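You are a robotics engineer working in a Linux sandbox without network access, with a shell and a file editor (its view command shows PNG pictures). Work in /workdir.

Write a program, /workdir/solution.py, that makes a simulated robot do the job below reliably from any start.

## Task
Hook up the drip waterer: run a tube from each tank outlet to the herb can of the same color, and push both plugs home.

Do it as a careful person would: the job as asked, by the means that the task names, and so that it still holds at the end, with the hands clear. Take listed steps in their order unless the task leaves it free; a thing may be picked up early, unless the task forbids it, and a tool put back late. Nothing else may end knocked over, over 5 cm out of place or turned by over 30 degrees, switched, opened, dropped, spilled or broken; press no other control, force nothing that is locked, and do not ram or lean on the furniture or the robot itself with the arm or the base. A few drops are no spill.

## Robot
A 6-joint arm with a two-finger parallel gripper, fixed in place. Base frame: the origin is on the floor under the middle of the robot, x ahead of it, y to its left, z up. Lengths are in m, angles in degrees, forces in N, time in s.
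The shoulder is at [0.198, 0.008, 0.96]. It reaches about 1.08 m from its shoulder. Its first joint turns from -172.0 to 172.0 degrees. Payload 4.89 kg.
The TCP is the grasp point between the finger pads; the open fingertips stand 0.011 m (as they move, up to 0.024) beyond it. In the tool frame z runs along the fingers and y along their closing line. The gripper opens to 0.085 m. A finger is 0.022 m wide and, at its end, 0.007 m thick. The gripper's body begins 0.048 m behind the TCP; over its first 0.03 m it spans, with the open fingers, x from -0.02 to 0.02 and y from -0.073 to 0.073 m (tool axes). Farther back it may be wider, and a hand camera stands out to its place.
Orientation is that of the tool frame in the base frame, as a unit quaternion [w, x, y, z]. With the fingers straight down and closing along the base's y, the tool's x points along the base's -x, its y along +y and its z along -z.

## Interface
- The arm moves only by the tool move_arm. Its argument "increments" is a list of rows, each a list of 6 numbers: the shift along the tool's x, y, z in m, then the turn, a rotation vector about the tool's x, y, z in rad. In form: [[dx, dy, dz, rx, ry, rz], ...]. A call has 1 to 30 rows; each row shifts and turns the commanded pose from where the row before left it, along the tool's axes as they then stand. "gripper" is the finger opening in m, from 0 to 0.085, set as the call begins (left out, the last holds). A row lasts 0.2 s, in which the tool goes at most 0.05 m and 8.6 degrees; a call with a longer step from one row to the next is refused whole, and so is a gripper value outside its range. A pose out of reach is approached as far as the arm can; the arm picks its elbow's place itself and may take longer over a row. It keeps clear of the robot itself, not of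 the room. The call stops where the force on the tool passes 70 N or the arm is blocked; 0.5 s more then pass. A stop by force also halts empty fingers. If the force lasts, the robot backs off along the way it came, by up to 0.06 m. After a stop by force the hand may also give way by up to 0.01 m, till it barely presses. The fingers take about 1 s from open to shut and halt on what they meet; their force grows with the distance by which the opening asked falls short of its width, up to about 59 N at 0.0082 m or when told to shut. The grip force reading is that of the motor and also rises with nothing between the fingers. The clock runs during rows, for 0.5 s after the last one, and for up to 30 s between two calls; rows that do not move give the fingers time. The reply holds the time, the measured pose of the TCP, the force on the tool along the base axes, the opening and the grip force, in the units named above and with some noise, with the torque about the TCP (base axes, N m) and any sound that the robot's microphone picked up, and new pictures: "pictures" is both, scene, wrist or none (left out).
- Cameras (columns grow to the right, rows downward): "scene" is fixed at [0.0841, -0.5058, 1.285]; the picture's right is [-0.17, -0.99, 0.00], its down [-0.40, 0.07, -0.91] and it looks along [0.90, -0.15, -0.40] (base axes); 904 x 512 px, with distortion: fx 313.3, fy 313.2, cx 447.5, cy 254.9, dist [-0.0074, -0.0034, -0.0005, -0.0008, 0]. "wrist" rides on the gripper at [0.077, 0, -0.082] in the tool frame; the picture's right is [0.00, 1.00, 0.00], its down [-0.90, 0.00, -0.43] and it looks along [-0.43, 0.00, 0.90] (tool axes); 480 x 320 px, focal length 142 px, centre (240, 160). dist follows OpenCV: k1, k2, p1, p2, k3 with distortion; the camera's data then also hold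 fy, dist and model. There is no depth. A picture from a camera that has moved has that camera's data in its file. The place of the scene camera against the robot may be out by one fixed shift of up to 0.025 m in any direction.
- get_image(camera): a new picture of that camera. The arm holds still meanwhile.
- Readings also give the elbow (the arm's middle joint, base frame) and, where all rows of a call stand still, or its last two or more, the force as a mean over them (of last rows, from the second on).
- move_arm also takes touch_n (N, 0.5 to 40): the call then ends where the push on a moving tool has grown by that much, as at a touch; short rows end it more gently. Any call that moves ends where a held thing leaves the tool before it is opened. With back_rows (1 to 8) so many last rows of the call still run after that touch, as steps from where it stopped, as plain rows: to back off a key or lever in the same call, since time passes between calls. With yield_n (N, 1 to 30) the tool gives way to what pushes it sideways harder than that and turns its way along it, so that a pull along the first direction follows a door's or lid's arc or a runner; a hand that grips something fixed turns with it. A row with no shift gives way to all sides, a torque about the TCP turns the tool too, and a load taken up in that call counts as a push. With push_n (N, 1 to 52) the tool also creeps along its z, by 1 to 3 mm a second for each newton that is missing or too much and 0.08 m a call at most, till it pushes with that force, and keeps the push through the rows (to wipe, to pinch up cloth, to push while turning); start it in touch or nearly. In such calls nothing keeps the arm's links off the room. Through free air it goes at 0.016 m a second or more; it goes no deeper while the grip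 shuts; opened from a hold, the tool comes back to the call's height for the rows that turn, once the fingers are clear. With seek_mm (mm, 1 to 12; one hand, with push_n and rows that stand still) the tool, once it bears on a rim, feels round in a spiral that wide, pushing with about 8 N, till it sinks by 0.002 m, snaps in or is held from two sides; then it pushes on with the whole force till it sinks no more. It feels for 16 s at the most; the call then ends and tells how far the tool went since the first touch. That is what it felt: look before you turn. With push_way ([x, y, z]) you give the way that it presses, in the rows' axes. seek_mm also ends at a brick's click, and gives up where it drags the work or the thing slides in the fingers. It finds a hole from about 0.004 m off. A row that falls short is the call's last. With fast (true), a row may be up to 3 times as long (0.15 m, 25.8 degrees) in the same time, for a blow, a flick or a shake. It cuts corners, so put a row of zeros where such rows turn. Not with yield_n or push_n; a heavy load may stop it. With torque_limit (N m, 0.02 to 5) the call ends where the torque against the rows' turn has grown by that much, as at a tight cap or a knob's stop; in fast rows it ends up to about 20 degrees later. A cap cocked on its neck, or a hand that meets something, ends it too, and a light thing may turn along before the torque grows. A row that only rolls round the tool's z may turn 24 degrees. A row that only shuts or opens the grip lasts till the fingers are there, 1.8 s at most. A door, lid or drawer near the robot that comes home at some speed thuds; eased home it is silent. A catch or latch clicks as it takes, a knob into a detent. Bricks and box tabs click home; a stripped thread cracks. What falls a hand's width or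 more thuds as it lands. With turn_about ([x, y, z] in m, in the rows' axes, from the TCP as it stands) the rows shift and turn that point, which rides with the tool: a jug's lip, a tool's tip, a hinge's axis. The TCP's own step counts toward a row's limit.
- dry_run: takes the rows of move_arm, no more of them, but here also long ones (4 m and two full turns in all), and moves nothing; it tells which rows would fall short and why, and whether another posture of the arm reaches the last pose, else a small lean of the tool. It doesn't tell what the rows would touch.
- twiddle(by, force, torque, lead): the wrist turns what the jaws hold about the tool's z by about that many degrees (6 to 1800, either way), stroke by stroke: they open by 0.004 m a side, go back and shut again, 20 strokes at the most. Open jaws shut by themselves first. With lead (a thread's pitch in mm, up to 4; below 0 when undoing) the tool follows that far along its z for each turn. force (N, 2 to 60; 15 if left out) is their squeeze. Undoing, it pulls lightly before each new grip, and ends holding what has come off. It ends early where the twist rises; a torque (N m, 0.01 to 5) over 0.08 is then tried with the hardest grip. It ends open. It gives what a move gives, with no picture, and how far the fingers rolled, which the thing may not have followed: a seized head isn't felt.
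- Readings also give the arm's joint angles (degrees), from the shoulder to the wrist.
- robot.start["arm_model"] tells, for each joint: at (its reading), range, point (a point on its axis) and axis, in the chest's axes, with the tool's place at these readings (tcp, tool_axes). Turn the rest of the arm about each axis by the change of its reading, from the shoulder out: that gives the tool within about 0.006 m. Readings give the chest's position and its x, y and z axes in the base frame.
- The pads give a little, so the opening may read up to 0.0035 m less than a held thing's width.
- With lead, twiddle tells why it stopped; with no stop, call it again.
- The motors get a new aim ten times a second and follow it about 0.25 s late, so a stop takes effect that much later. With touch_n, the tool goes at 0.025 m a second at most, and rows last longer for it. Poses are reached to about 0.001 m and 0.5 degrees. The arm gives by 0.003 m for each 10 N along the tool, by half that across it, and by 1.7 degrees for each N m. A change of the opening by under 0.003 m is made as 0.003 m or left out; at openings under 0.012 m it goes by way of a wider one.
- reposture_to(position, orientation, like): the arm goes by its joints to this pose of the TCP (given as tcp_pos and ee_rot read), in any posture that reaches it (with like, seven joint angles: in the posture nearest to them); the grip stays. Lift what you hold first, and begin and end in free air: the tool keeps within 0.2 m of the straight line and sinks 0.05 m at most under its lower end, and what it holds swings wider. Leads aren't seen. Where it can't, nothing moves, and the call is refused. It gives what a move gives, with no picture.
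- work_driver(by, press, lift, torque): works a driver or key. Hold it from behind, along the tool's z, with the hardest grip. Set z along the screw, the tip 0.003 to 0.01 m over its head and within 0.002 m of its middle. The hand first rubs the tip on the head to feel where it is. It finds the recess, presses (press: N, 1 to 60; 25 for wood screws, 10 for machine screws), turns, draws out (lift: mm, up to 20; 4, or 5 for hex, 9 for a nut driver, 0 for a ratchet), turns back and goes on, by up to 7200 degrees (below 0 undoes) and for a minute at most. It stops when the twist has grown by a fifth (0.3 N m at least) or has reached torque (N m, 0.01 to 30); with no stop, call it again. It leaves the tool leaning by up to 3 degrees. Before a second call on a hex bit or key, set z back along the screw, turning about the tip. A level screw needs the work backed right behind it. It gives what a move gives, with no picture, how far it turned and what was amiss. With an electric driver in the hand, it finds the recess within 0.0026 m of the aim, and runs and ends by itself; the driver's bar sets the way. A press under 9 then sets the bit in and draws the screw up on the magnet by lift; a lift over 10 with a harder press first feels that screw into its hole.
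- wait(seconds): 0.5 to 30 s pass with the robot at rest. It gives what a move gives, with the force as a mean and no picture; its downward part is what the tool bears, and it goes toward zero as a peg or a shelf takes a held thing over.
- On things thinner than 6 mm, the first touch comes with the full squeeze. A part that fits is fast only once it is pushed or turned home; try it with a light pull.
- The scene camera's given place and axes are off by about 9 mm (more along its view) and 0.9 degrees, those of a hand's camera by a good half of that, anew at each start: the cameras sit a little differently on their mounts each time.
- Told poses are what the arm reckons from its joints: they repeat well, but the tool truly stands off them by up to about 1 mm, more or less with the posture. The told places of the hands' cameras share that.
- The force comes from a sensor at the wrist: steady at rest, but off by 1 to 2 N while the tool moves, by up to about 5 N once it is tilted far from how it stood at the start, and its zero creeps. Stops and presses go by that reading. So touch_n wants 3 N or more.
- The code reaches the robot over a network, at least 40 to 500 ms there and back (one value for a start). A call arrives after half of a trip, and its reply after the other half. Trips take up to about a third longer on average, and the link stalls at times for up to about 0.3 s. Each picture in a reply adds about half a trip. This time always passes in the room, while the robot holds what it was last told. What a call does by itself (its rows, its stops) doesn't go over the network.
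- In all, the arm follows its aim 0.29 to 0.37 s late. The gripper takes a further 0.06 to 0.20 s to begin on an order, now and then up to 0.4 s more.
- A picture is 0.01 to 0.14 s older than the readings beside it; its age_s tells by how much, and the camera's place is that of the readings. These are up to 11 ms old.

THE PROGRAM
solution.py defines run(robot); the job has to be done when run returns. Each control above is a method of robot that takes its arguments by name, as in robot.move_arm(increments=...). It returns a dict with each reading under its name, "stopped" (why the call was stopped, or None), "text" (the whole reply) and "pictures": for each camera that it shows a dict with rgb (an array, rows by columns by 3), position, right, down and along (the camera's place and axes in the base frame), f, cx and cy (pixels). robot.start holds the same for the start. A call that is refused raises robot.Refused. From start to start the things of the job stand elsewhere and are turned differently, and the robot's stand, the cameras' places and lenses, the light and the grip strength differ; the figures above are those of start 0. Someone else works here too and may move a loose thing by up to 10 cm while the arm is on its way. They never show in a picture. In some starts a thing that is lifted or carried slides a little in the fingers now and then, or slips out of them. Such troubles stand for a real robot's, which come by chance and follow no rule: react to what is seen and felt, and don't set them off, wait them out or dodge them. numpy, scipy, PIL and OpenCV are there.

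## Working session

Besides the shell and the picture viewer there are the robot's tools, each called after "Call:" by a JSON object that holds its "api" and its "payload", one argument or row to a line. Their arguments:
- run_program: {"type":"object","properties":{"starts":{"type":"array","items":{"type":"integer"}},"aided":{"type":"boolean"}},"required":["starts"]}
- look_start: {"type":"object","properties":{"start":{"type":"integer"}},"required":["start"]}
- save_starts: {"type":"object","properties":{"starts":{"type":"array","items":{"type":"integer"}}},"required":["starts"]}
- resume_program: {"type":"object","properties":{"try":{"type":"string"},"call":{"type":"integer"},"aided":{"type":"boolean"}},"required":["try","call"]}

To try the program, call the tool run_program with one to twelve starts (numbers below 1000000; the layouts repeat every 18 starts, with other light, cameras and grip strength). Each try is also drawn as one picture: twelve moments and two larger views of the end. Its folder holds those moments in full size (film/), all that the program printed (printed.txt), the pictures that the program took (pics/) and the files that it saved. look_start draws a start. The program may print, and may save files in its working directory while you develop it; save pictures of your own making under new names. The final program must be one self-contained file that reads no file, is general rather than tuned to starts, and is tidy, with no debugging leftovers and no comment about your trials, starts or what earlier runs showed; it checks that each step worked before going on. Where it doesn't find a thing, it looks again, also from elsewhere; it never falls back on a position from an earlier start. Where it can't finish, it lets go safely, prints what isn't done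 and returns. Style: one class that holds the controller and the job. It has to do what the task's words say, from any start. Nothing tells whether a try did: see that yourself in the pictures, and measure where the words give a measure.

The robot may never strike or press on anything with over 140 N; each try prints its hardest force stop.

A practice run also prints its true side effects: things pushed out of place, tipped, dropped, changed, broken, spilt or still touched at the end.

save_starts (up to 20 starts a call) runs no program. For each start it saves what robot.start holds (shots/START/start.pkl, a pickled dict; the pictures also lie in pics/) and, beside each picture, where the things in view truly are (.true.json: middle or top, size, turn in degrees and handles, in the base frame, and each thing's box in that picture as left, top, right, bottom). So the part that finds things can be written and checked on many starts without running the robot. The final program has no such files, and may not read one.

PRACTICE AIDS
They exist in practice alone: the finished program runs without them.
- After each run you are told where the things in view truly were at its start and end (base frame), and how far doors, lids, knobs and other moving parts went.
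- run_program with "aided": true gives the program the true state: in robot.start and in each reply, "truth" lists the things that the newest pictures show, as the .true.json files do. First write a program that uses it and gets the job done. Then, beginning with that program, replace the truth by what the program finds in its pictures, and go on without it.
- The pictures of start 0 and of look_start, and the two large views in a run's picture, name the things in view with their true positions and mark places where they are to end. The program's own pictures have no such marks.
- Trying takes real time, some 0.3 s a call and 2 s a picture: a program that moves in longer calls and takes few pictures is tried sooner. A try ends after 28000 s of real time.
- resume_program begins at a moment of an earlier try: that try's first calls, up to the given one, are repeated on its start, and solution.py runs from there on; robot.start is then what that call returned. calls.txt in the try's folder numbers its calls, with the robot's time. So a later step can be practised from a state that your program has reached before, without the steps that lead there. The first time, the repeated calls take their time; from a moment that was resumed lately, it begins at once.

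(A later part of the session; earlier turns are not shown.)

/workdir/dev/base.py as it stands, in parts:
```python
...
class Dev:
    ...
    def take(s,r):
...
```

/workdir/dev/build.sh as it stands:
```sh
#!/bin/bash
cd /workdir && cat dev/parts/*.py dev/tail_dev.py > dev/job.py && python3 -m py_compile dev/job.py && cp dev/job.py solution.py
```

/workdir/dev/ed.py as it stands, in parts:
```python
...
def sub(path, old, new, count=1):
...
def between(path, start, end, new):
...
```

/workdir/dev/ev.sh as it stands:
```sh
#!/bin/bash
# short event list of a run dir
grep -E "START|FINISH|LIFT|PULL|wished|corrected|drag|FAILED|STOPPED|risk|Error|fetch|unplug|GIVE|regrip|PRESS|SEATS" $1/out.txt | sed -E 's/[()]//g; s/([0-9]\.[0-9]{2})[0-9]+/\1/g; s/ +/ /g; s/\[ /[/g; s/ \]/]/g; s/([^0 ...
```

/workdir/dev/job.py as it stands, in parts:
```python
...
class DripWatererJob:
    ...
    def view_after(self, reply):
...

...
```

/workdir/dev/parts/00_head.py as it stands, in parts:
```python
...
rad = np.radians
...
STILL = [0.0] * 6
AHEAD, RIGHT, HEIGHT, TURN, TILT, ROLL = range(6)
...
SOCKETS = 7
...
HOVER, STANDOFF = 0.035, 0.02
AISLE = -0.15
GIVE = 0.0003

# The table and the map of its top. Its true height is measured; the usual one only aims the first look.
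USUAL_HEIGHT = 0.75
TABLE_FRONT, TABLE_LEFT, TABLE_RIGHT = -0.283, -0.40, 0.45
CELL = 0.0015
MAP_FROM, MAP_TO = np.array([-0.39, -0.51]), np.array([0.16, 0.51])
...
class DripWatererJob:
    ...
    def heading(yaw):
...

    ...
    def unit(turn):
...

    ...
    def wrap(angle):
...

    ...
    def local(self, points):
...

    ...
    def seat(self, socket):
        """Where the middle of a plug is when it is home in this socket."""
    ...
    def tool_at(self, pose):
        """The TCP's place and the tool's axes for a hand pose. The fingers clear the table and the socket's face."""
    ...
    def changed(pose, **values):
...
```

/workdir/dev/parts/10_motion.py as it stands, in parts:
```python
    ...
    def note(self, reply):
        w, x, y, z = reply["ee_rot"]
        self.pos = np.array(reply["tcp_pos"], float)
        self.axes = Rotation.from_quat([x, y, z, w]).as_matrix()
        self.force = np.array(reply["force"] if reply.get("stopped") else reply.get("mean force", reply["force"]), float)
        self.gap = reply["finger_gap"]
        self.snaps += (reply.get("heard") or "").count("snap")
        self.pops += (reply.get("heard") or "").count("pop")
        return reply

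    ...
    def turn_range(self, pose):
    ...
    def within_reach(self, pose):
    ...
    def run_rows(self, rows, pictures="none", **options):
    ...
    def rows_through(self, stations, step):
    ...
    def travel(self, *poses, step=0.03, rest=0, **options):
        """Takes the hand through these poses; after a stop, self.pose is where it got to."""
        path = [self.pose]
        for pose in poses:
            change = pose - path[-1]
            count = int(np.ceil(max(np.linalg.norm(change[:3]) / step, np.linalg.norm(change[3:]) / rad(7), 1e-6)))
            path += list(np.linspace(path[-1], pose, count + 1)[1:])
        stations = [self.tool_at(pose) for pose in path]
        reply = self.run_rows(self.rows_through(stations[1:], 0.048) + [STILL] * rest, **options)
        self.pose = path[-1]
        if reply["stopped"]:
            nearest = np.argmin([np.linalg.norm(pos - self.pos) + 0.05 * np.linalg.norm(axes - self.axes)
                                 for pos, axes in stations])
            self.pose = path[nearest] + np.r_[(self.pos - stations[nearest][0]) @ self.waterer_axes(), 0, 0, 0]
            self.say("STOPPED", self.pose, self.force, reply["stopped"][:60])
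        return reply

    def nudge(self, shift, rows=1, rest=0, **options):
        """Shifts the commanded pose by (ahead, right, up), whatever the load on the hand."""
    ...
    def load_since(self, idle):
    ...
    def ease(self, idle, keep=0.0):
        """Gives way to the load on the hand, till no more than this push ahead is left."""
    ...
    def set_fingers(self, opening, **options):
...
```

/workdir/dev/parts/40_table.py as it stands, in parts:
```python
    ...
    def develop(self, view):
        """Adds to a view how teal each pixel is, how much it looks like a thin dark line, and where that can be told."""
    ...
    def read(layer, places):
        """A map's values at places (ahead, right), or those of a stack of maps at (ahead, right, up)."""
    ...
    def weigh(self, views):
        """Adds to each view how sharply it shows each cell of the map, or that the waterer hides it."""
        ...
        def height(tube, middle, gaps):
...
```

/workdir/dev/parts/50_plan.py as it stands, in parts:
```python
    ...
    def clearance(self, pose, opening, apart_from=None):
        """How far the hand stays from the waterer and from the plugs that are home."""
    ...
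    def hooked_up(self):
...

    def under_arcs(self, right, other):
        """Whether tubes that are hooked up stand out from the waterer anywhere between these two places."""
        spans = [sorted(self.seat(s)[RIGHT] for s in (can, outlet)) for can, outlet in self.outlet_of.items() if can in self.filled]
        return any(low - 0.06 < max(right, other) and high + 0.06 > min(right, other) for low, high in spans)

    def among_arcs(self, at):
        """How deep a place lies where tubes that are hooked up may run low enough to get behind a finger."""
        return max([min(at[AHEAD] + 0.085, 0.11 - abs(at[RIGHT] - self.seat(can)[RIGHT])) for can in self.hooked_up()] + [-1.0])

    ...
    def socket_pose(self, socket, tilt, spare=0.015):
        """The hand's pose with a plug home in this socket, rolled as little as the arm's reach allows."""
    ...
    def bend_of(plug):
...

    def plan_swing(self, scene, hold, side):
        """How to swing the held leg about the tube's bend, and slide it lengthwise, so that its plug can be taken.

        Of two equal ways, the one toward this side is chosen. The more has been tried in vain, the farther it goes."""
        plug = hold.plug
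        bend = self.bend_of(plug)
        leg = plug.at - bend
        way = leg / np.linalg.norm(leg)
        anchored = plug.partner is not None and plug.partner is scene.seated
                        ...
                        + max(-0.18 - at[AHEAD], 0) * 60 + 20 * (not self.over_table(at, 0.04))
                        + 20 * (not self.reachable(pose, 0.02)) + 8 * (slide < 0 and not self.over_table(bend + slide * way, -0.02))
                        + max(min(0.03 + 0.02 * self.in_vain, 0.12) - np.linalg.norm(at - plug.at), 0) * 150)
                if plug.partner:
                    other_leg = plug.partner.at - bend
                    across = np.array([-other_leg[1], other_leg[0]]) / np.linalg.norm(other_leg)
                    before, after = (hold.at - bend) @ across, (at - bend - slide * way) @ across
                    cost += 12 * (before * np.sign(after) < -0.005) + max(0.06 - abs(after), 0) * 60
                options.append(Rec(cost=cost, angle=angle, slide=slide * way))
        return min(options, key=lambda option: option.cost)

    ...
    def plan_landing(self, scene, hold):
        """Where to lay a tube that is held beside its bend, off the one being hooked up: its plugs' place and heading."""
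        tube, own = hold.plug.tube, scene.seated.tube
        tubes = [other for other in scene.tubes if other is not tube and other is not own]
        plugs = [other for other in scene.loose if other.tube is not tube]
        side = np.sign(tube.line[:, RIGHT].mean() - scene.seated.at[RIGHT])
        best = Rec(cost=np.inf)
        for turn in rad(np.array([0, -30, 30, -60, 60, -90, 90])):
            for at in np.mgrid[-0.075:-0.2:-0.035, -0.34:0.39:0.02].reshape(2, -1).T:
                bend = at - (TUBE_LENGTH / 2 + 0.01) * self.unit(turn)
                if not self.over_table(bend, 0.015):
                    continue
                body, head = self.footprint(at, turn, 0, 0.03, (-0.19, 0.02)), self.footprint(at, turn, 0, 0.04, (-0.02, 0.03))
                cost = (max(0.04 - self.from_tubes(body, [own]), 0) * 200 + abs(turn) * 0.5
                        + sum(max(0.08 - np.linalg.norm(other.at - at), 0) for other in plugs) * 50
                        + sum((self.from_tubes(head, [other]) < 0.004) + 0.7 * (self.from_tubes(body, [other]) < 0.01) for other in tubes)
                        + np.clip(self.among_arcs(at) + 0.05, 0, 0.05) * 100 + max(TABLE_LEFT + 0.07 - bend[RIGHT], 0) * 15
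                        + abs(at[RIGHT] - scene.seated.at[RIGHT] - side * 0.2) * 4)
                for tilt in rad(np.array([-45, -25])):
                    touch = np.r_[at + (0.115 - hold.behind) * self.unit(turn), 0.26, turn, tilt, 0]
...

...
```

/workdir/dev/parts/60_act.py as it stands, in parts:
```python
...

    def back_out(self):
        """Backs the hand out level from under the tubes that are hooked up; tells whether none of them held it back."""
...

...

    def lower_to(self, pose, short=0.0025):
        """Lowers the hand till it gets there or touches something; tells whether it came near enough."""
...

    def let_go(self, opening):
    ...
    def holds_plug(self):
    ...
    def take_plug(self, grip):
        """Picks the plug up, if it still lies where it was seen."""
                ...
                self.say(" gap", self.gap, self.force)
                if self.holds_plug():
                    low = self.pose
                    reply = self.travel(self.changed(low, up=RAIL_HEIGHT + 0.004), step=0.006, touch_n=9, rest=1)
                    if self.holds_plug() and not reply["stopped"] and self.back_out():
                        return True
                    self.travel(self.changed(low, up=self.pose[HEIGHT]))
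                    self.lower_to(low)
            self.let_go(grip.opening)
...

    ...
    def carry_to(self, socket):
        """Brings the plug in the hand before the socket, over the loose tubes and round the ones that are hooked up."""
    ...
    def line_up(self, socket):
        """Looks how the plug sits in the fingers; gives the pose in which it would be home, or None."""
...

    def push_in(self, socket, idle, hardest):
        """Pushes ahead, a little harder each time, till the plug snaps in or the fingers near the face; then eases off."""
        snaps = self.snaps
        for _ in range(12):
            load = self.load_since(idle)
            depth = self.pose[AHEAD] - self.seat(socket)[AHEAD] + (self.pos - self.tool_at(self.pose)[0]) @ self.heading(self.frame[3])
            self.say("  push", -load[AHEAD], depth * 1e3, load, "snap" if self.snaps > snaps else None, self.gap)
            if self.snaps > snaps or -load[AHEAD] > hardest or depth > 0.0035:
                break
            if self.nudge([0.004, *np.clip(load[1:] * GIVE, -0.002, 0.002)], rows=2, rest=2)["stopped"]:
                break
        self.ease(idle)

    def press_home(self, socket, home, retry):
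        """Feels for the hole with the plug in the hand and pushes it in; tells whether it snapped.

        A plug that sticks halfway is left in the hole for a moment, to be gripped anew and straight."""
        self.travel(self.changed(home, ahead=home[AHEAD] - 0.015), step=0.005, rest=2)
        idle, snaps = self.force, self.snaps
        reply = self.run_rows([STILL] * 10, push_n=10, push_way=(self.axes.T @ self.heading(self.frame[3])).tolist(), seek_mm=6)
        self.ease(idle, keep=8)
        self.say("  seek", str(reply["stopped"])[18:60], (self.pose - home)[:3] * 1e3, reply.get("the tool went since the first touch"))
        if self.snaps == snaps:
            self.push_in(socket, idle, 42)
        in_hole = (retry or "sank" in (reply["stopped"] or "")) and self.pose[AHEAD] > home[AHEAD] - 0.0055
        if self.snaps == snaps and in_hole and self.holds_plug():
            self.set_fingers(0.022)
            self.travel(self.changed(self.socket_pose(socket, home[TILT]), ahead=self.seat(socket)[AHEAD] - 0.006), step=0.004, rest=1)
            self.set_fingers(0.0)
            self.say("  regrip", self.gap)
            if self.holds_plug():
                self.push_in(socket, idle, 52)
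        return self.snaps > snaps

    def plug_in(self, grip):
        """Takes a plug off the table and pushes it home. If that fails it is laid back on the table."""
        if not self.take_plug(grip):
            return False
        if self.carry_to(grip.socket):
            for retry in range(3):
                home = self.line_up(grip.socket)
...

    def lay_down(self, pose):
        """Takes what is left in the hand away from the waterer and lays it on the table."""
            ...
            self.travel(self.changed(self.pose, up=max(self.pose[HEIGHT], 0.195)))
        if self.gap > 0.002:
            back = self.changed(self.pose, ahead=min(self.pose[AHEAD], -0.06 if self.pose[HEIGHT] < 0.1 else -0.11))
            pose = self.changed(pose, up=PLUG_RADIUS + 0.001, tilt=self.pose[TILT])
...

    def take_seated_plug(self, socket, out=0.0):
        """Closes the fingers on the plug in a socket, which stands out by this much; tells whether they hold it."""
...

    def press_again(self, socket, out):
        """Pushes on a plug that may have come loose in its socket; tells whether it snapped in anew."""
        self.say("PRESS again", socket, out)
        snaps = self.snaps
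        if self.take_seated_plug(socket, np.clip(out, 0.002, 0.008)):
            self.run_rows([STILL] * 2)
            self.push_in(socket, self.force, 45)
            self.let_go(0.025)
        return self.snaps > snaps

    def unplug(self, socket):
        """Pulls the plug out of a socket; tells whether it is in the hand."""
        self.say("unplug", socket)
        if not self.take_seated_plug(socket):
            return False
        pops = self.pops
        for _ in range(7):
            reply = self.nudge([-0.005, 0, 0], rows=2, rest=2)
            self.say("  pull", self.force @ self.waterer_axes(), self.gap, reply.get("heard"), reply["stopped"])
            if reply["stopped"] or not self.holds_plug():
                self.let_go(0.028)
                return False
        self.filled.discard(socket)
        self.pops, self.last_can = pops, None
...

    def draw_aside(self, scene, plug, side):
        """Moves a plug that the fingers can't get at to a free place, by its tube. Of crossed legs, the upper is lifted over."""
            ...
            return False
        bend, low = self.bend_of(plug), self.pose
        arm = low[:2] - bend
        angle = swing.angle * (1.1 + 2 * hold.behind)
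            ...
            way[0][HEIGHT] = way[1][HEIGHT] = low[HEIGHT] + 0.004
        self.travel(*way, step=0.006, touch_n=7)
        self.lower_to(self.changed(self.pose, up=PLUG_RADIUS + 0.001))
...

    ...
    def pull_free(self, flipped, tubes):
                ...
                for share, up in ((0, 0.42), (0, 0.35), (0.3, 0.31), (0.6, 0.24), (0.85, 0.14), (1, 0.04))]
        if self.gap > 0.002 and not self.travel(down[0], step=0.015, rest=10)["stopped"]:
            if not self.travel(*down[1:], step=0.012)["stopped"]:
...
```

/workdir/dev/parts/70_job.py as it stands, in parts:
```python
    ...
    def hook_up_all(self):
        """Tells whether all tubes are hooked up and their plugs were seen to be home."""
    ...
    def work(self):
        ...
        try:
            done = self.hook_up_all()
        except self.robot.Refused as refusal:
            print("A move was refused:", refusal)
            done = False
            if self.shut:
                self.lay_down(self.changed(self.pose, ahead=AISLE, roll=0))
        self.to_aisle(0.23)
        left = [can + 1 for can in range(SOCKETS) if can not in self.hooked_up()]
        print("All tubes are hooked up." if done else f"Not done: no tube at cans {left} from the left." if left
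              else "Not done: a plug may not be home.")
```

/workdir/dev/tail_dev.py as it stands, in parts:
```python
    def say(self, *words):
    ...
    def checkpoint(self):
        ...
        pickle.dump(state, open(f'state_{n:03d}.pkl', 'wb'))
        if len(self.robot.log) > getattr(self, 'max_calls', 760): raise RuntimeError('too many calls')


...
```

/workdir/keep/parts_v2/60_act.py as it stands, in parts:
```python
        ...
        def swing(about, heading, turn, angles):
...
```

View /workdir/tmp/v.png

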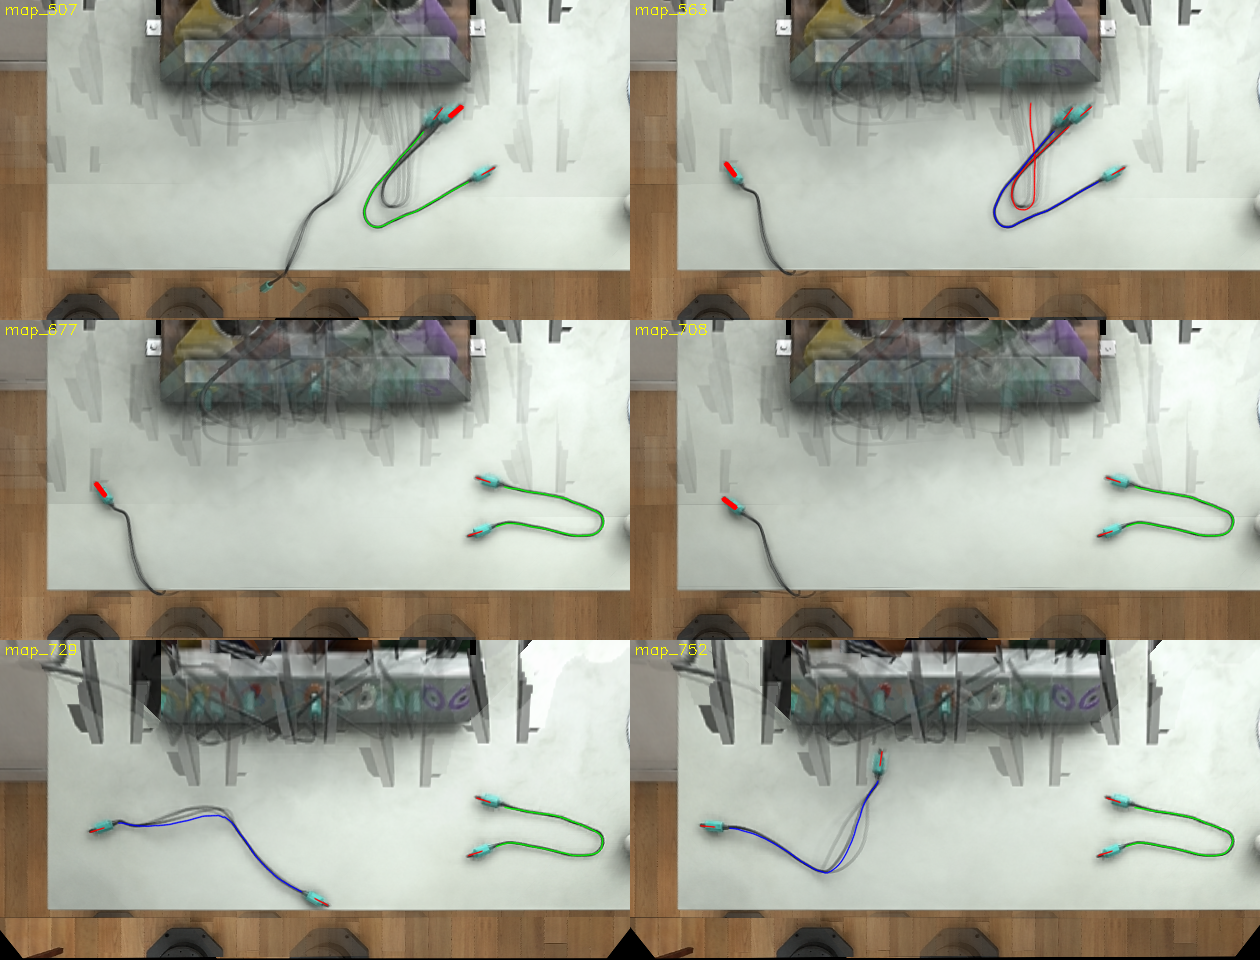

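```bash
cd /workdir && files=""; for d in runs/02[125]_start*; do for c in $(grep -E "lane" $d/out.txt | sed -E 's/^\[([0-9]+)\].*/\1/'); do f=$(ls $d/map_*.png | awk -v c=$c -F'map_' '{n=$2+0; if (n>c) {print; exit}}'); echo $d $c $f; [ "$d" != runs/025_start25 ] && files="$files $f"; done; done; python3 dev/view.py 3 0.7 $files
```

```text
runs/022_start21 148 runs/022_start21/map_168.png
runs/022_start21 183 runs/022_start21/map_203.png
runs/022_start21 218 runs/022_start21/map_238.png
runs/022_start21 252 runs/022_start21/map_270.png
runs/022_start21 285 runs/022_start21/map_306.png
runs/025_start19 113 runs/025_start19/map_133.png
runs/025_start19 166 runs/025_start19/map_186.png
runs/025_start19 724 runs/025_start19/map_741.png
runs/025_start25 537 runs/025_start25/map_553.png
runs/025_start25 682 runs/025_start25/map_698.png
runs/025_start25 713 runs/025_start25/map_729.png
runs/025_start25 734 runs/025_start25/map_752.png
runs/025_start28 339 runs/025_start28/map_355.png
runs/025_start30 295 runs/025_start30/map_312.png
runs/025_start30 328 runs/025_start30/map_344.png
runs/025_start32 392 runs/025_start32/map_408.png
runs/025_start32 502 runs/025_start32/map_518.png
```

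View /workdir/tmp/v.png

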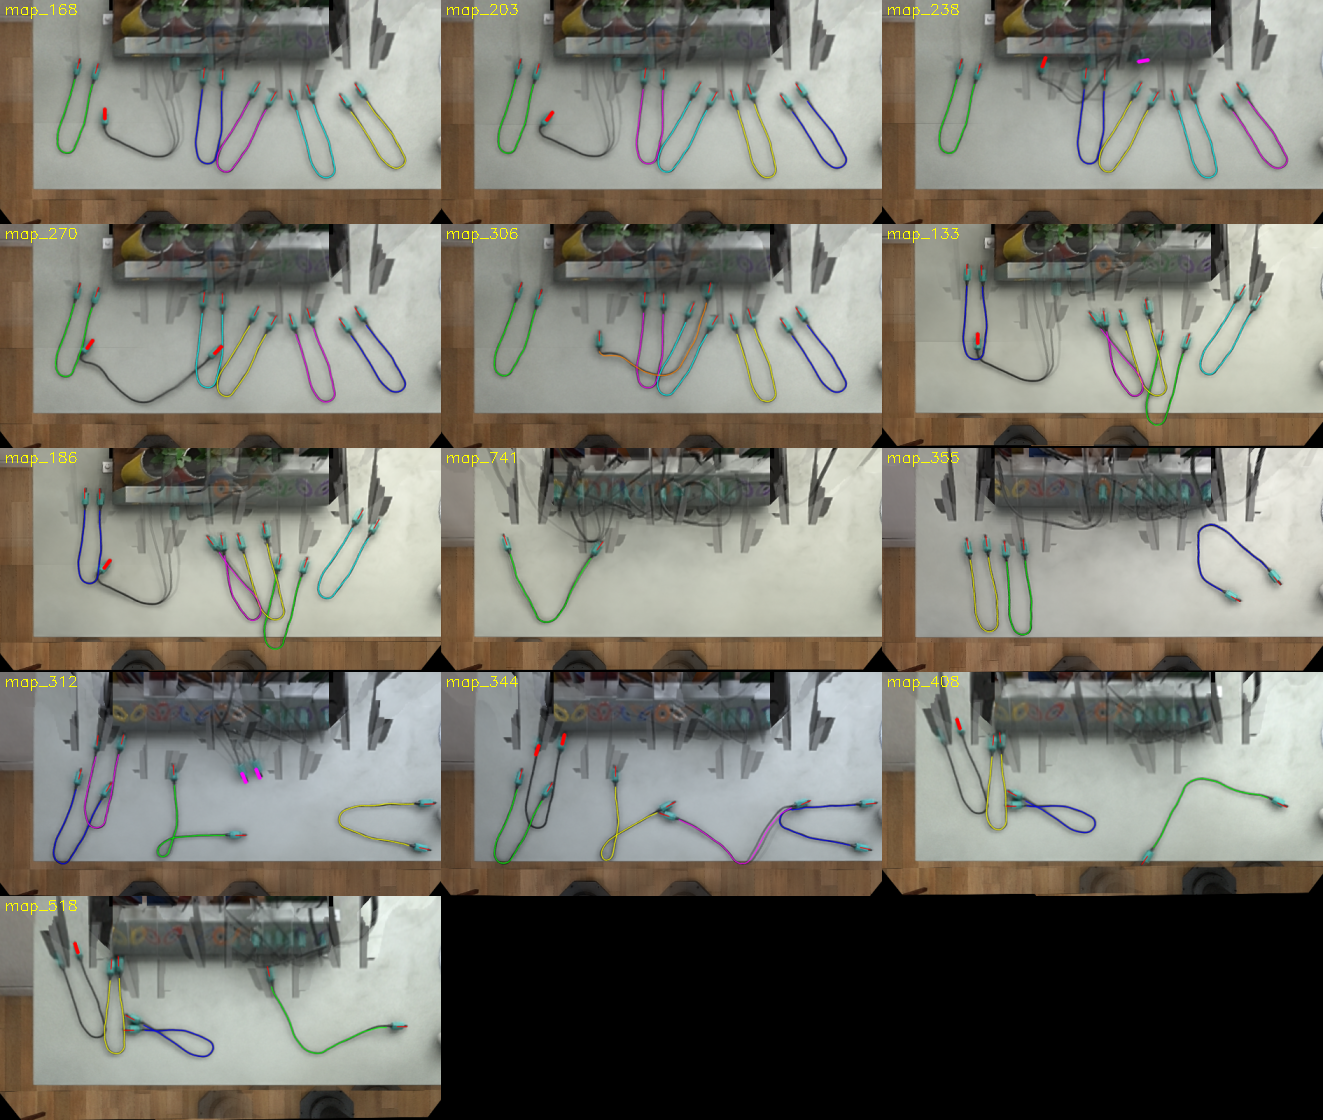

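```bash
cd /workdir && for s in 28 30 32; do echo "== $s"; dev/ev.sh runs/025_start$s 56 70 | sed -E 's/\[[0-9]+\] STOPPED[^|]*\| //g' | cut -c1-2200; done; echo; dev/ev.sh runs/022_start21 56 30 | cut -c1-1200
```

```text
== 28
[22] S 5 1.75 | [45] regrip .01 | [63] F 5 [-.06 .22] .00 | [90] S 6 .34 | [120] F 6 [-.07 .31] .00 | [148] S 4 5.37 | [178] F 4 [-.02 .07] .00 | [178] risk inf | [178] drag -.02 [-.02 .07] 20.04 [0. 0.] -100.0 4.66 | [195] F 4 [-.13 -.05] .00 | [228] regrip .01 | [243] S 3 2.25 | [299] F 3 [-.12 -.13] .06 | [306] corrected [0. -0. -.00] 26.0 | [334] PULL [-.12 -.06] .0 .07 | [355] S 2 1.35 | [401] F 2 [-.17 -.00] .00 | [430] S 1 .34 | [464] F 1 [-.08 -.22] .00 | [464] risk 8.04 | [464] drag [-.08 -.22] -42.0 [0. -0.] 12.0 1.13 | [481] F 1 [-.05 -.20] .00 | [509] S 0 .22 | [532] regrip .01 | [550] F 0 [-.1 -.30] .00 | [575] SEATS [1.64 .61 -.41 1.23 0. 0. 0. 1.76 2.35 1.17  | 
== 30
[22] S 6 3.32 | [63] F 6 [-.05 .31] .00 | [97] S 5 7.88 under 1 | [135] F 5 [-.09 -.06] .08 under 1 | [135] LIFT [-.04 -.12] .15 .41 to [-.16 -.12 .26 -1.04 - | [164] F 5 [-.27 -.01] .00 under 2 | [164] LIFT [-.14 -.15] .15 .43 to [-.11 -.1 .26 0. -.78  | [170] FAILED to take the tube | [187] F 5 [-.27 -.01] .00 under 2 | [187] LIFT [-.14 -.15] .14 .87 to [-.10 -.1 .26 0. -.78  | [193] FAILED to take the tube | [210] F 5 [-.27 -.01] .00 under 1 | [210] LIFT [-.14 -.15] .13 1.35 to [-.09 -.1 .26 0. -.78 | [229] F 5 [-.29 .09] .00 | [237] corrected [-.00 0. -0.] -4.0 | [250] regrip .01 | [291] PULL [-.09 .04] .03 6.34 | [322] PULL [-.09 .04] .0 .62 | [354] S 4 5.09 | [361] corrected [-.00 0. -.00] 36.0 | [393] F 4 [-.19 -.03] .00 | [430] S 3 1.21 | [469] F 3 [-.12 -.10] .00 | [505] S 2 1.95 | [543] F 2 [-.19 .02] .00 | [582] S 1 2.34 under 1 | [611] F 1 [-.07 -.27] .02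 under 1 | [611] LIFT [-.09 -.20] .15 .07 to [-.16 -.00 .26 -1.04 - | [630] F 1 [-.07 -.26] .00 | [659] S 0 2.97 | [686] F 0 [-.15 -.06] .00 | [712] SEATS [1.85 1.64 -1.02 .82 0. 0. .41 4.03 2.88 2.5 | 
== 32
[31] S 5 1.36 | [69] F 5 [-.07 .24] .00 | [107] wished [.03 .24] .21 inf best [-.11 .09] 3.36 | [107] drag [.03 .24] -15.88 [-.05 .02] -50.0 1.76 | [135] S 6 .15 | [174] F 6 [-.08 .29] .00 | [211] S 4 3.37 | [266] F 4 [-.02 .03] .00 under 1 | [266] LIFT [-.11 -.02] .12 4.33 to [-.15 .17 .26 -1.04 - | [312] F 4 [-.02 .03] .00 | [312] risk inf | [312] drag [-.02 .03] -2.34 [0. -0.] -20.0 .01 | [338] F 4 [-.05 -.03] .00 | [360] regrip .01 | [387] PULL [-.15 .16] .0 .21 | [418] S 3 .38 | [472] F 3 None None | [489] F 3 None None | [489] unplug 3 | [528] wished [-.05 .10] .41 9.40 best [-.15 .37] 7.63 | [528] drag [-.05 .10] -12.24 [0. -0.] -28.0 .58 | [554] S 3 .13 | [594] F 3 [-.16 .25] .00 | [602] corrected [-.00 0. -.00] 28.0 | [631] wished [-.14 -.18] .48 7.01 best [-.14 -.18] 7.50 | [631] drag .00 [-.14 -.18] -62.66 [-.01 .02] -28.0 4.57 | [657] S 2 .37 | [695] F 2 [-.25 -.18] .00 | [736] regrip .01 | [754] SEATS [-.54 1.23 -.41 -.61 -.41 inf 0. -.59 1.47 0 | [788] F 3 None None | [788] risk inf | [788] Traceback most recent call last: | File "solution. | 

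[21] S 2 1.40 | [38] regrip .01 | [54] F 2 [-.04 -.14] .00 | [87] S 1 .20 | [119] FAILED to plug in 1 | [143] PULL [-.07 -.23] .0 .87 | [150] STOPPED [-.21 -.23 .29 -.65 0. 0.] [.5 -1.7 -2.8]  | [152] STOPPED [-.21 -.17 .30 -.65 0. 0.] [1. -1.2 -1.3]  | [154] STOPPED [-.21 -.25 .29 -.65 0. 0.] [.2 -1.5 -1.2]  | [178] PULL [-.13 -.24] .0 .0 | [185] STOPPED [-.21 -.24 .28 0. 0. 0.] [.7 -2.2 -2.3] st | [187] STOPPED [-.21 -.19 .3 0. 0. 0.] [.4 -2. -2.2] stop | [189] STOPPED [-.21 -.25 .28 0. 0. 0.] [.9 -1.2 -2.] sto | [213] PULL [-.13 -.24] .0 .19 | [220] STOPPED [-.21 -.24 .28 .64 0. 0.] [0. -2.1 -2.2] s | [248] PULL [-.02 -.13] .08 7.09 | [280] PULL [-.14 -.28] .0 1.68 | [283] STOPPED [-.14 -.28 .01 .63 0. 0.] [-.4 -.2 1.8] st | [287] STOPPED [-.21 -.25 .27 .63 0. 0.] [-.1 0. .1] stop | [306] S 1 .64 | [339] FAILED to plug in 1 | 
```

```bash
cd /workdir && awk -F'[][]' '($2>=87 && $2<=119) || ($2>=306 && $2<=339)' runs/022_start21/out.txt | cut -c1-130; cat > dev/ins.py <<'EOF'
import sys,re,collections
# insertion statistics from out.txt
rows=[]
for d in sys.argv[1:]:
    cur=None
    for l in open(d+'/out.txt'):
        w=l.split()
        if len(w)>2 and w[1]=='before':
            cur=dict(run=d[5:],call=w[0],sock=int(w[2]),score=float(w[4]),pitch=float(w[5]),off=float(w[6]),seek='',regrip=False,snap=False,F=0,depth=0); rows.append(cur)
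        elif cur and w[1]=='seek':
            cur['seek']='sank' if 'sank' in l else 'snap' if 'snap' in l else 'none'; cur['at']=[float(x) for x in re.findall(r'-?\d+\.?\d*',l[l.index('[',3):l.index(']',8)])]
        elif cur and w[1]=='regrip': cur['regrip']=True; cur['F1']=cur['F']; cur['d1']=cur['depth']
        elif cur and w[1]=='push' and not cur['snap']:
            cur['F']=max(cur['F'],float(w[2])); cur['depth']=float(w[3]); cur['snap']='snap' in l
        elif w[1] in('PRESS','look'): cur=None
print(len(rows),'tries;',collections.Counter((r['seek'],'regrip' if r['regrip'] else '-','snap' if r['snap'] else 'NO') for r in rows))
for r in rows:
    if not r['snap']: print(r['run'],r['call'],'s',r['sock'],'score %.2f'%r['score'],r['pitch'],r['off'],r['seek'],r.get('at'),'regrip' if r['regrip'] else '','F %.0f d %.1f'%(r['F'],r['depth']))
EOF
python3 dev/ins.py runs/025_start*
```

```text
[87] look 12 costs [11. 12. 13. 11. 12. 12.] doubt [0.  0.  0.  0.  0.7 0.7] top [0.006 0.006 0.007 0.007 0.007 0.007] under [((-0
[87] START 1 0.2043 under 0
[87] pick [-0.107 -0.179] 0.0075 [22.286 18.     0.   ] 0.03 0.0
[91]  gap 0.0147 [-1.34 -0.56  0.3 ]
[94]  before 1 0.0147 0.9115 0.0 1.6
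[97]   seek  it sank and bears again, or is held from  [-5.776 -1.189 -1.537] [0.0042, -0.002, -0.0009]
[97]   push 0.0143 -5.7761 [-0.014 -0.226 -0.42 ] None 0.0147
[98]   push 11.9083 -5.6347 [-11.908  -0.724   2.19 ] None 0.0147
[99]   push 17.0692 -3.3015 [-17.069   0.397   2.9  ] None 0.0147
[107]   shove 0.0083
[107]   push -0.0 -10.867 [0. 0. 0.] None 0.0083
[108]   push 0.7575 -7.4022 [-0.757 -0.94  -0.19 ] None 0.0083
[109]   push 2.0796 -3.5841 [-2.08  -0.719  1.15 ] None 0.0083
[110]   push 12.5868 -3.0188 [-12.587  -0.285   0.13 ] None 0.0083
[111]   push 23.4772 -2.1704 [-23.477  -1.336   0.31 ] None 0.0083
[112]   push 30.5613 -1.4638 [-30.561  -0.17    0.84 ] None 0.0083
[113]   push 43.1768 -0.7569 [-43.177  -0.866   0.17 ] None 0.0083
[114]   push 53.8528 -0.3327 [-53.853   0.544   2.39 ] None 0.0083
[119]  before 1 0.0083 0.727 -10.0 8.0
[119] FAILED to plug in 1
[306] look 12 costs [12. 13. 13. 11. 13. 34.] doubt [0.  0.  0.  0.6 0.6 0. ] top [0.006 0.008 0.007 0.006 0.007 0.013] under [((-
[306] START 1 0.6474 under 0
[306] pick [-0.129 -0.134] 0.0075 [ 0.159 18.     0.   ] 0.03 0.0
[310]  gap 0.0147 [-1.22 -0.59  0.2 ]
[313]  before 1 0.0147 0.9207 0.0 -0.8
[318]   seek  [-5.777 -2.462 -0.537] [0.0021, -0.0005, -0.0007]
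[318]   push 6.7733 -5.7773 [-6.773  0.897  0.7  ] None 0.0147
[319]   push 12.6502 -3.7265 [-12.65   -0.066   0.32 ] None 0.0147
[320]   push 22.6275 -2.3124 [-22.628  -0.135   2.92 ] None 0.0147
[328]   shove 0.0083
[328]   push -0.0 -10.8669 [0. 0. 0.] None 0.0083
[329]   push 9.6662 -10.1596 [-9.666 -0.083  1.46 ] None 0.0083
[330]   push 18.6672 -9.6647 [-18.667   0.47    2.05 ] None 0.0083
[331]   push 30.178 -9.1698 [-30.178   1.399   0.76 ] None 0.0083
[332]   push 40.2067 -8.6748 [-40.207  -0.656   1.35 ] None 0.0083
[333]   push 48.7471 -8.3218 [-48.747   0.936   0.39 ] None 0.0083
[334]   push 61.1653 -8.0387 [-61.165  -0.58    1.29 ] None 0.0083
[339]  before 1 0.0083 0.6204 -6.0 8.0
[339] FAILED to plug in 1
176 tries; Counter({('sank', '-', 'snap'): 85, ('none', '-', 'snap'): 56, ('sank', 'regrip', 'snap'): 17, ('none', '-', 'NO'): 11, ('sank', '-', 'NO'): 4, ('', '-', 'NO'): 1, ('sank', 'regrip', 'NO'): 1, ('none', 'regrip', 'snap'): 1})
025_start18 [156] s 2 score 0.77 -2.0 0.8 sank [-5.249, 0.678, 1.246]  F 46 d -0.0
025_start18 [342] s 13 score 0.91 -2.0 0.0 sank [-5.915, 0.944, 1.945]  F 49 d 0.7
025_start19 [86] s 1 score 0.90 -2.0 -1.6 none [-7.796, -1.788, 5.301]  F 42 d -3.3
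025_start19 [100] s 1 score 0.30 -40.0 -8.8  None  F 0 d 0.0
025_start19 [203] s 1 score 0.65 -8.0 -10.0 sank [-17.537, -7.38, -3.6] regrip F 45 d 6.5
025_start19 [647] s 10 score 0.93 -2.0 -0.8 none [-5.049, 2.019, 5.552]  F 43 d -0.7
025_start20 [281] s 2 score 0.91 -2.0 0.8 sank [-4.895, 0.877, 2.158]  F 47 d 3.7
025_start25 [148] s 3 score 0.92 -2.0 -0.8 none [-3.615, 0.844, 0.72]  F 44 d -0.6
025_start25 [312] s 4 score 0.91 -2.0 0.8 none [-6.482, 0.275, 0.62]  F 43 d 0.5
025_start28 [202] s 13 score 0.89 2.0 2.4 none [-9.399, 3.047, 10.617]  F 46 d -8.8
025_start28 [363] s 2 score 0.87 -4.0 2.4 sank [-10.403, 0.701, 0.679]  F 44 d -5.2
025_start31 [233] s 9 score 0.89 -2.0 2.4 none [-9.863, 0.691, -4.526]  F 45 d 3.6
025_start32 [218] s 4 score 0.91 0.0 -1.2 none [-2.918, 1.382, 2.83]  F 41 d 3.9
025_start32 [703] s 11 score 0.92 2.0 -0.8 none [-5.785, 0.522, 1.433]  F 50 d -1.0
025_start34 [141] s 0 score 0.91 0.0 0.8 none [-5.882, 0.871, 2.006]  F 42 d -1.4
025_start34 [170] s 9 score 0.92 -2.0 1.2 none [-5.225, 1.01, 1.458]  F 48 d -1.1
025_start34 [451] s 12 score 0.91 -2.0 1.6 none [-8.599, 1.54, 2.058]  F 45 d -4.3
```

```bash
cd /workdir && awk -F'[][]' '($2>=156 && $2<=185)' runs/025_start18/out.txt | cut -c1-110;  awk -F'[][]' '($2>=281 && $2<=305)' runs/025_start20/out.txt | cut -c1-110; awk -F'[][]' '($2>=148 && $2<=170)' runs/025_start25/out.txt | cut -c1-110
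```

```text
[156]  before 2 0.0148 0.7662 -2.0 0.8
[159]   seek  it sank and bears again, or is held from  [-5.249  0.678  1.246] [0.0032, 0.0006, 0.0014]
[159]   push -0.9396 -5.2489 [ 0.94   0.371 -0.27 ] None 0.0148
[160]   push 11.8998 -4.9489 [-11.9    -0.174   1.61 ] None 0.0148
[161]   push 16.9801 -2.6486 [-16.98   0.11   2.1 ] None 0.0148
[162]   push 26.8402 -2.1486 [-26.84    0.118   2.14 ] None 0.0148
[163]   push 34.8816 -0.4484 [-34.882   1.268   2.15 ] None 0.0148
[164]   push 45.5204 -0.0484 [-45.52    0.295   2.06 ] None 0.0148
[179] look 9 costs [20. 10. 12. 12. 19.] doubt [0.  0.  0.  0.2 0.2] top [0.033 0.007 0.006 0.006 0.012] under
[179] FINISH 2 [-0.056 -0.048] 0.0246 under 0
[179]  risk 10.2875
[179] drag  [-0.056 -0.048] -18.8455 [0. 0.] 28.0 1.7509
[179] hold [-0.158 -0.031  0.007  0.512  0.     0.   ] 0.11 3.2508 0.018
[183]  gap 0.0036
[281]  before 2 0.0149 0.9054 -2.0 0.8
[284]   seek  it sank and bears again, or is held from  [-4.895  0.877  2.158] [0.0024, -0.0029, 0.0022]
[284]   push -0.1066 -4.8949 [ 0.107  0.191 -0.05 ] None 0.0149
[285]   push 12.2299 -4.6121 [-12.23    1.027   2.69 ] None 0.0149
[286]   push 17.4569 -2.4904 [-17.457   0.555   3.6  ] None 0.0149
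[287]   push 25.8144 -1.4295 [-25.814   0.708   3.22 ] None 0.0149
[288]   push 36.8374 -1.0762 [-36.837   1.003   3.   ] None 0.0149
[289]   push 38.2002 3.1669 [-38.2     1.622  -0.65 ] None 0.0149
[290]   push 47.4053 3.6621 [-47.405  -0.224   0.41 ] None 0.0149
[305] look 5 costs [21. 14. 15.] doubt [0. 0. 0.] top [0.035 0.006 0.007] under []
[305] FINISH 2 [-0.136 -0.186] 0.0003 under 0
[305] pick [-0.136 -0.186] 0.0075 [-82.558  18.      0.   ] 0.03 0.0
[148]  before 3 0.0149 0.9209 -2.0 -0.8
[152]   seek  [-3.615  0.844  0.72 ] [0.0024, 0.0, 0.0012]
[152]   push 5.3787 -3.6153 [-5.379 -1.266 -0.17 ] None 0.0149
[153]   push 15.0687 -2.7154 [-15.069  -1.236   1.52 ] None 0.0149
[154]   push 24.3293 -1.8153 [-24.329  -0.706   2.52 ] None 0.0149
[155]   push 34.8593 -1.3153 [-34.859  -0.697   1.95 ] None 0.0149
[156]   push 43.9092 -0.6153 [-43.909  -0.746   2.84 ] None 0.0149
[163]  before 3 0.0149 0.9148 -2.0 -0.8
[169]   seek  [-5.317  2.042  0.42 ] [0.0016, -0.0005, 0.0004]
[169]   push 6.1412 -5.3166 [-6.141  1.164  1.01 ] None 0.0149
[170]   push 12.368 -3.2168 [-12.368  -1.953   1.83 ] None 0.0149
```

```bash
cd /workdir && cat > tmp/ed1.py <<'EOF'
import sys; sys.path.insert(0,'dev')
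from ed import *
sub('00_head.py','''GIVE = 0.0003
''','''GIVE = 0.0003

# The tubes that are hooked up stand out from the waterer as arcs, which can catch on a knuckle or behind a finger.
ARC_FRONT, ARC_TOP = -0.125, 0.18
SNAGS = np.array([[0, -0.055, -0.078], [0, 0.055, -0.078], [0, 0, 0.015]])
''')
sub('10_motion.py','''        self.gap = reply["finger_gap"]
''','''        self.moment = np.array(reply["moment"], float)
        self.gap = reply["finger_gap"]
''')
sub('10_motion.py','''        """Takes the hand through these poses; after a stop, self.pose is where it got to."""''',
'''        """Takes the hand through these poses, slowly where it may get caught; after a stop, self.pose is where it got to."""''')
sub('10_motion.py','''        reply = self.run_rows(self.rows_through(stations[1:], 0.048)''','''        if any(self.depth_in_arcs(pose) > 0 for pose in path):
            options.setdefault("touch_n", 15)
        reply = self.run_rows(self.rows_through(stations[1:], 0.048)''')
between('50_plan.py','    def under_arcs','    def among_arcs','''    def arc_spans(self, cans):
        """For each of these cans, between which places (right) its tube runs when it is hooked up."""
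        return [np.sort([self.seat(can)[RIGHT], self.seat(self.outlet_of[can])[RIGHT]]) + [-0.06, 0.06] for can in cans]

    def under_arcs(self, right, other):
        """Whether tubes stand out from the waterer anywhere between these two places."""
        return any(low < max(right, other) and high > min(right, other)
                   for low, high in self.arc_spans(self.filled & set(self.outlet_of)))

    def snags_at(self, pose):
        pos, axes = self.tool_at(pose)
        return self.local(pos + SNAGS @ axes.T)

    def depth_in_arcs(self, pose):
        """How deep the fingers or their knuckles reach into the room that the hooked-up tubes take."""
        snags = self.snags_at(pose)
        return max([min(ahead - ARC_FRONT, ARC_TOP - up, right - low, high - right)
                    for low, high in self.arc_spans(self.hooked_up()) for ahead, right, up in snags] + [0.0])

''')
# swing: the hand's way
sub('50_plan.py','''    def plan_swing(self, scene, hold, side):''','''    def swing_way(self, hold, angle, slide):
        """The hand's poses as it swings a leg about the tube's bend. It goes a bit farther than the plug, which lags."""
        bend = self.bend_of(hold.plug)
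        arm = hold.pose[:2] - bend
        way = []
        for share in np.linspace(0, 1, 5):
            swung = share * angle * (1.1 + 2 * hold.behind)
            place = bend + min(2 * share, 1) * slide + np.linalg.norm(arm) * self.unit(np.arctan2(arm[1], arm[0]) + swung)
            turn = np.clip(hold.pose[TURN] + swung, *self.turn_range(hold.pose))
            way.append(self.within_reach(np.r_[place, hold.pose[HEIGHT] + 0.010 + 0.15 * hold.behind, turn, 0, 0]))
        return way

    def plan_swing(self, scene, hold, side):''')
sub('50_plan.py','''                options.append(Rec(cost=cost, angle=angle, slide=slide * way))
''','''                poses = self.swing_way(hold, angle, slide * way)
                depths = [self.depth_in_arcs(pose) for pose in poses]
                options.append(Rec(cost=cost + (max(depths) - depths[0]) * 100, way=poses, angle=angle, slide=slide * way))
''')
between('60_act.py','''        bend, low = self.bend_of(plug), self.pose
''','''        self.travel(*way, step=0.006, touch_n=7)''','''        way = np.array(swing.way)
        way[:, HEIGHT] += 0.65 * hold.behind * crossed
        if self.clearance(np.r_[plug.at, plug.up, plug.turn, 0, 0], 0.02) < 0.004:
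            way[:2, HEIGHT] = self.pose[HEIGHT] + 0.004
''')
sub('50_plan.py','''                        + abs(at[RIGHT] - scene.seated.at[RIGHT] - side * 0.2) * 4)''','''                        + abs(at[RIGHT] - scene.seated.at[RIGHT] - side * 0.2) * 4
                        + self.depth_in_arcs(np.r_[at - 0.1 * self.unit(turn), 0.02, turn, 0, 0]) * 60)''')
between('60_act.py','    def back_out','    def lower_to','''    def back_out(self, line):
        """Backs the hand out level from among the arcs, to behind this line; tells whether none of them held it back."""
        ahead = self.pose[AHEAD] + line - self.snags_at(self.pose)[:, AHEAD].max()
        if ahead > self.pose[AHEAD] or not self.depth_in_arcs(self.changed(self.pose, ahead=self.pose[AHEAD] + 0.03)):
            return True
        return not self.travel(self.changed(self.pose, ahead=ahead), step=0.01, touch_n=7)["stopped"]

    def unhook(self, attempt):
        """Feels where a tube holds the hand back. A finger steps over it; a knuckle turns its way and dips under it."""
        force, moment = self.force, self.moment
        self.travel(self.changed(self.pose, ahead=self.pose[AHEAD] + 0.015), step=0.01, rest=5, touch_n=12)
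        misfit = np.linalg.norm(np.cross(SNAGS @ self.axes.T, force - self.force) - (moment - self.moment), axis=1)
        snag = np.argsort(misfit)[int(attempt % 4 == 3)]
        side = np.sign(SNAGS[snag, 1])
        self.say("UNHOOK", attempt, side, misfit)
        if not side:
            self.travel(self.changed(self.pose, up=self.pose[HEIGHT] + 0.025), step=0.01, touch_n=12)
            return
        turn = np.clip(self.pose[TURN] + self.wrap(side * rad(75) - self.pose[TURN]), *self.turn_range(self.pose))
        ahead = min(self.snags_at(self.pose)[snag, AHEAD] - 0.04, -0.075)
        turned = self.changed(self.pose, ahead=ahead, turn=turn, tilt=0, roll=0)
        low = self.changed(turned, up=0.025, roll=-side * rad(20) * (attempt > 0 and ahead < -0.11))
        self.travel(self.within_reach(turned), self.within_reach(low), step=0.01, gripper=0.008, touch_n=8)

    def to_aisle(self, up=None):
        """Brings the hand out to the aisle, free of any tube that is in its way, and then to this height."""
        attempt = 0
        while not self.back_out(AISLE - 0.015):
            if attempt == 10:
                raise RuntimeError("a tube is caught on the hand")
            self.unhook(attempt)
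            attempt += 1
        back = self.changed(self.pose, ahead=min(self.pose[AHEAD], AISLE))
        self.travel(back, self.changed(back, up=up or back[HEIGHT]))

    def hover_over(self, pose, opening):
        over = self.changed(pose, up=pose[HEIGHT] + HOVER)
        gate = self.within_reach(self.changed(over, ahead=min(over[AHEAD], AISLE)))
        if self.travel(self.changed(gate, up=max(self.pose[HEIGHT], gate[HEIGHT])), gripper=opening)["stopped"]:
            return None
        reply = self.travel(gate, over, rest=3, pictures="wrist")
        if reply["stopped"]:
            return None
        view = self.develop(self.view_after(reply))
        self.weigh([view])
        return view

''')
sub('60_act.py','not reply["stopped"] and self.back_out():','not reply["stopped"] and self.back_out(-0.11):')
between('60_act.py','    def push_in','    def lay_down','''    def push_in(self, socket, idle, hardest):
        """Pushes ahead, a little harder each time, till the plug snaps in or the fingers near the face; then eases off.

        Tells whether it snapped."""
        snaps = self.snaps
        for _ in range(12):
            load = self.load_since(idle)
            depth = self.pose[AHEAD] - self.seat(socket)[AHEAD] + (self.pos - self.tool_at(self.pose)[0]) @ self.heading(self.frame[3])
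            self.say("  push", -load[AHEAD], depth * 1e3, load, "snap" if self.snaps > snaps else None, self.gap)
            if self.snaps > snaps or -load[AHEAD] > hardest or depth > 0.0035:
                break
            if self.nudge([0.004, *np.clip(load[1:] * GIVE, -0.002, 0.002)], rows=2, rest=2)["stopped"]:
                break
        self.ease(idle)
        self.say("  pushed", "snap" if self.snaps > snaps else None)
        return self.snaps > snaps

    def resists_tug(self, idle):
        self.nudge([-0.003, 0, 0], rows=2, rest=2)
        resists = self.load_since(idle)[AHEAD] > 3
        self.say("  tug", self.load_since(idle))
        self.nudge([0.003, 0, 0], rows=2, rest=2)
        return resists

    def press_home(self, socket, home, retry):
        """Feels for the hole with the plug in the hand and pushes it in; tells whether it snapped.

        A plug that sticks halfway is left in the hole for a moment, to be gripped anew and straight."""
        if self.travel(self.changed(home, ahead=home[AHEAD] - 0.015), step=0.005, rest=2, touch_n=7)["stopped"]:
            return False
        idle, snaps = self.force, self.snaps
        reply = self.run_rows([STILL] * 10, push_n=10, push_way=(self.axes.T @ self.heading(self.frame[3])).tolist(), seek_mm=6)
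        self.ease(idle, keep=8)
        self.say("  seek", str(reply["stopped"])[18:60], (self.pose - home)[:3] * 1e3, reply.get("the tool went since the first touch"))
        if self.snaps > snaps or self.push_in(socket, idle, 42):
            return True
        deep = self.holds_plug() and self.pose[AHEAD] > home[AHEAD] - 0.0055
        if not deep or not (retry or "sank" in (reply["stopped"] or "") or self.resists_tug(idle)):
            return False
        self.set_fingers(0.022)
        self.travel(self.changed(self.socket_pose(socket, home[TILT]), ahead=self.seat(socket)[AHEAD] - 0.006), step=0.004, rest=1)
        self.set_fingers(0.0)
        self.say("  regrip", self.gap)
        return self.snaps > snaps or (self.holds_plug() and self.push_in(socket, idle, 52))

    def pull_out(self, way):
        """Draws the hand straight back from a socket; tells whether the plug came along, and opens if it did not."""
        pops = self.pops
        reply = self.nudge([-way, 0, 0], rows=round(way / 0.0025), rest=2)
        self.say("  pull", self.gap, reply.get("heard"), reply["stopped"])
        if reply["stopped"] or not self.holds_plug():
            self.let_go(0.028)
            return False
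        self.pops = pops
        return True

    def insert(self, socket):
        """Gets the plug in the hand home, in up to three tries; tells whether it is fast there."""
        for retry in range(3):
            home = self.line_up(socket)
            if home is None:
                return False
            if self.press_home(socket, home, retry):
                return True
            if not self.pull_out(STANDOFF):
                self.say("LEFT in the socket?")
                if not self.take_seated_plug(socket, 0.004):
                    return False
                if self.push_in(socket, self.force, 52) or not self.pull_out(STANDOFF):
                    return True
        return False

    def plug_in(self, grip):
        """Takes a plug off the table and pushes it home. If that fails it is laid back on the table."""
        if not self.take_plug(grip):
            return False
        if self.carry_to(grip.socket) and self.insert(grip.socket):
            self.filled.add(grip.socket)
            self.let_go(0.025)
            return True
        self.say("FAILED to plug in", grip.socket, self.gap)
        self.lay_down(grip.pose)
        return False

''')
sub('60_act.py','''        if self.gap > 0.002:
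            back =''','''        if self.shut and self.gap > 0.002:
            back =''')
sub('60_act.py','''            if self.holds_plug():
                return True
        self.let_go(0.028)
        return False

    def press_again''','''            if self.holds_plug():
                self.run_rows([STILL] * 2)
                return True
        self.let_go(0.028)
        return False

    def press_again''')
between('60_act.py','    def press_again','    def draw_aside','''    def press_again(self, socket, out):
        """Pushes on a plug that may have come loose in its socket; tells whether it snapped in anew."""
        self.say("PRESS again", socket, out)
        if not self.take_seated_plug(socket, np.clip(out, 0.002, 0.008)):
            return False
        snapped = self.push_in(socket, self.force, 45)
        self.let_go(0.025)
        return snapped

    def unplug(self, socket):
        """Pulls the plug out of a socket; tells whether it is in the hand."""
        self.say("unplug", socket)
        if not self.take_seated_plug(socket) or not self.pull_out(0.035):
            return False
        self.filled.discard(socket)
        self.last_can = None
        if socket < SOCKETS:
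            self.back_out(-0.11)
        else:
            self.travel(self.changed(self.pose, up=self.pose[HEIGHT] + HOVER), step=0.01, touch_n=7)
        return True

''')
sub('60_act.py','self.travel(down[0], step=0.015, rest=10)','self.travel(down[0], step=0.015, rest=10, pictures="wrist")')
between('70_job.py','''        try:
            done = self.hook_up_all()''','''        left = ''','''        try:
            done = self.hook_up_all()
            self.to_aisle(0.23)
        except (self.robot.Refused, RuntimeError) as trouble:
            print("Stopped:", trouble)
            done = False
            if self.shut:
                self.lay_down(self.changed(self.pose, ahead=AISLE, roll=0))
''')
s=open('dev/tail_dev.py').read().replace("760): raise RuntimeError","1150): raise LookupError"); open('dev/tail_dev.py','w').write(s)
s=open('dev/judge.py').read().replace(">0.003]",">0.005]"); open('dev/judge.py','w').write(s)
s=open('dev/ev.sh').read().replace("|SEATS","|SEATS|UNHOOK|LEFT|tug"); open('dev/ev.sh','w').write(s)
EOF
python3 tmp/ed1.py && dev/build.sh && ls runs/025_start25/state_39* && grep -n "def draw_aside" -A26 dev/parts/60_act.py
```

```text
runs/025_start25/state_399.pkl
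278:    def draw_aside(self, scene, plug, side):
279-        """Moves a plug that the fingers can't get at to a free place, by its tube. Of crossed legs, the upper is lifted over."""
280-        crossed = plug.over_partner != 0 and plug.partner is not scene.seated
281-        if crossed and (plug.over_partner < 0) != (self.in_vain % 3 == 2):
282-            plug = plug.partner
283-        hold = self.plan_hold(scene, plug, 0.075 if crossed else 0.015)
284-        if hold.risk > 14:
285-            return False
286-        swing = self.plan_swing(scene, hold, side)
287-        self.say("drag", plug.over_partner or "", plug.at, np.degrees(plug.turn), swing.slide, np.degrees(swing.angle), swing.cost)
288-        if not self.take_tube(hold):
289-            return False
290-        way = np.array(swing.way)
291-        way[:, HEIGHT] += 0.65 * hold.behind * crossed
292-        if self.clearance(np.r_[plug.at, plug.up, plug.turn, 0, 0], 0.02) < 0.004:
293-            way[:2, HEIGHT] = self.pose[HEIGHT] + 0.004
294-        self.travel(*way, step=0.006, touch_n=7)
295-        self.lower_to(self.changed(self.pose, up=PLUG_RADIUS + 0.001))
296-        self.let_go(hold.opening)
297-        return True
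298-
299-    def lift_off(self, scene, hold):
300-        """Lifts a tube by its bend till both legs hang clear of the tube beneath, and lays it down away from that."""
301-        landing = self.plan_landing(scene, hold)
302-        self.say("LIFT", hold.plug.at, hold.behind, hold.risk, "to", getattr(landing, "touch", None), landing.cost)
303-        if landing.cost > 12 or not self.take_tube(hold):
304-            return False
```

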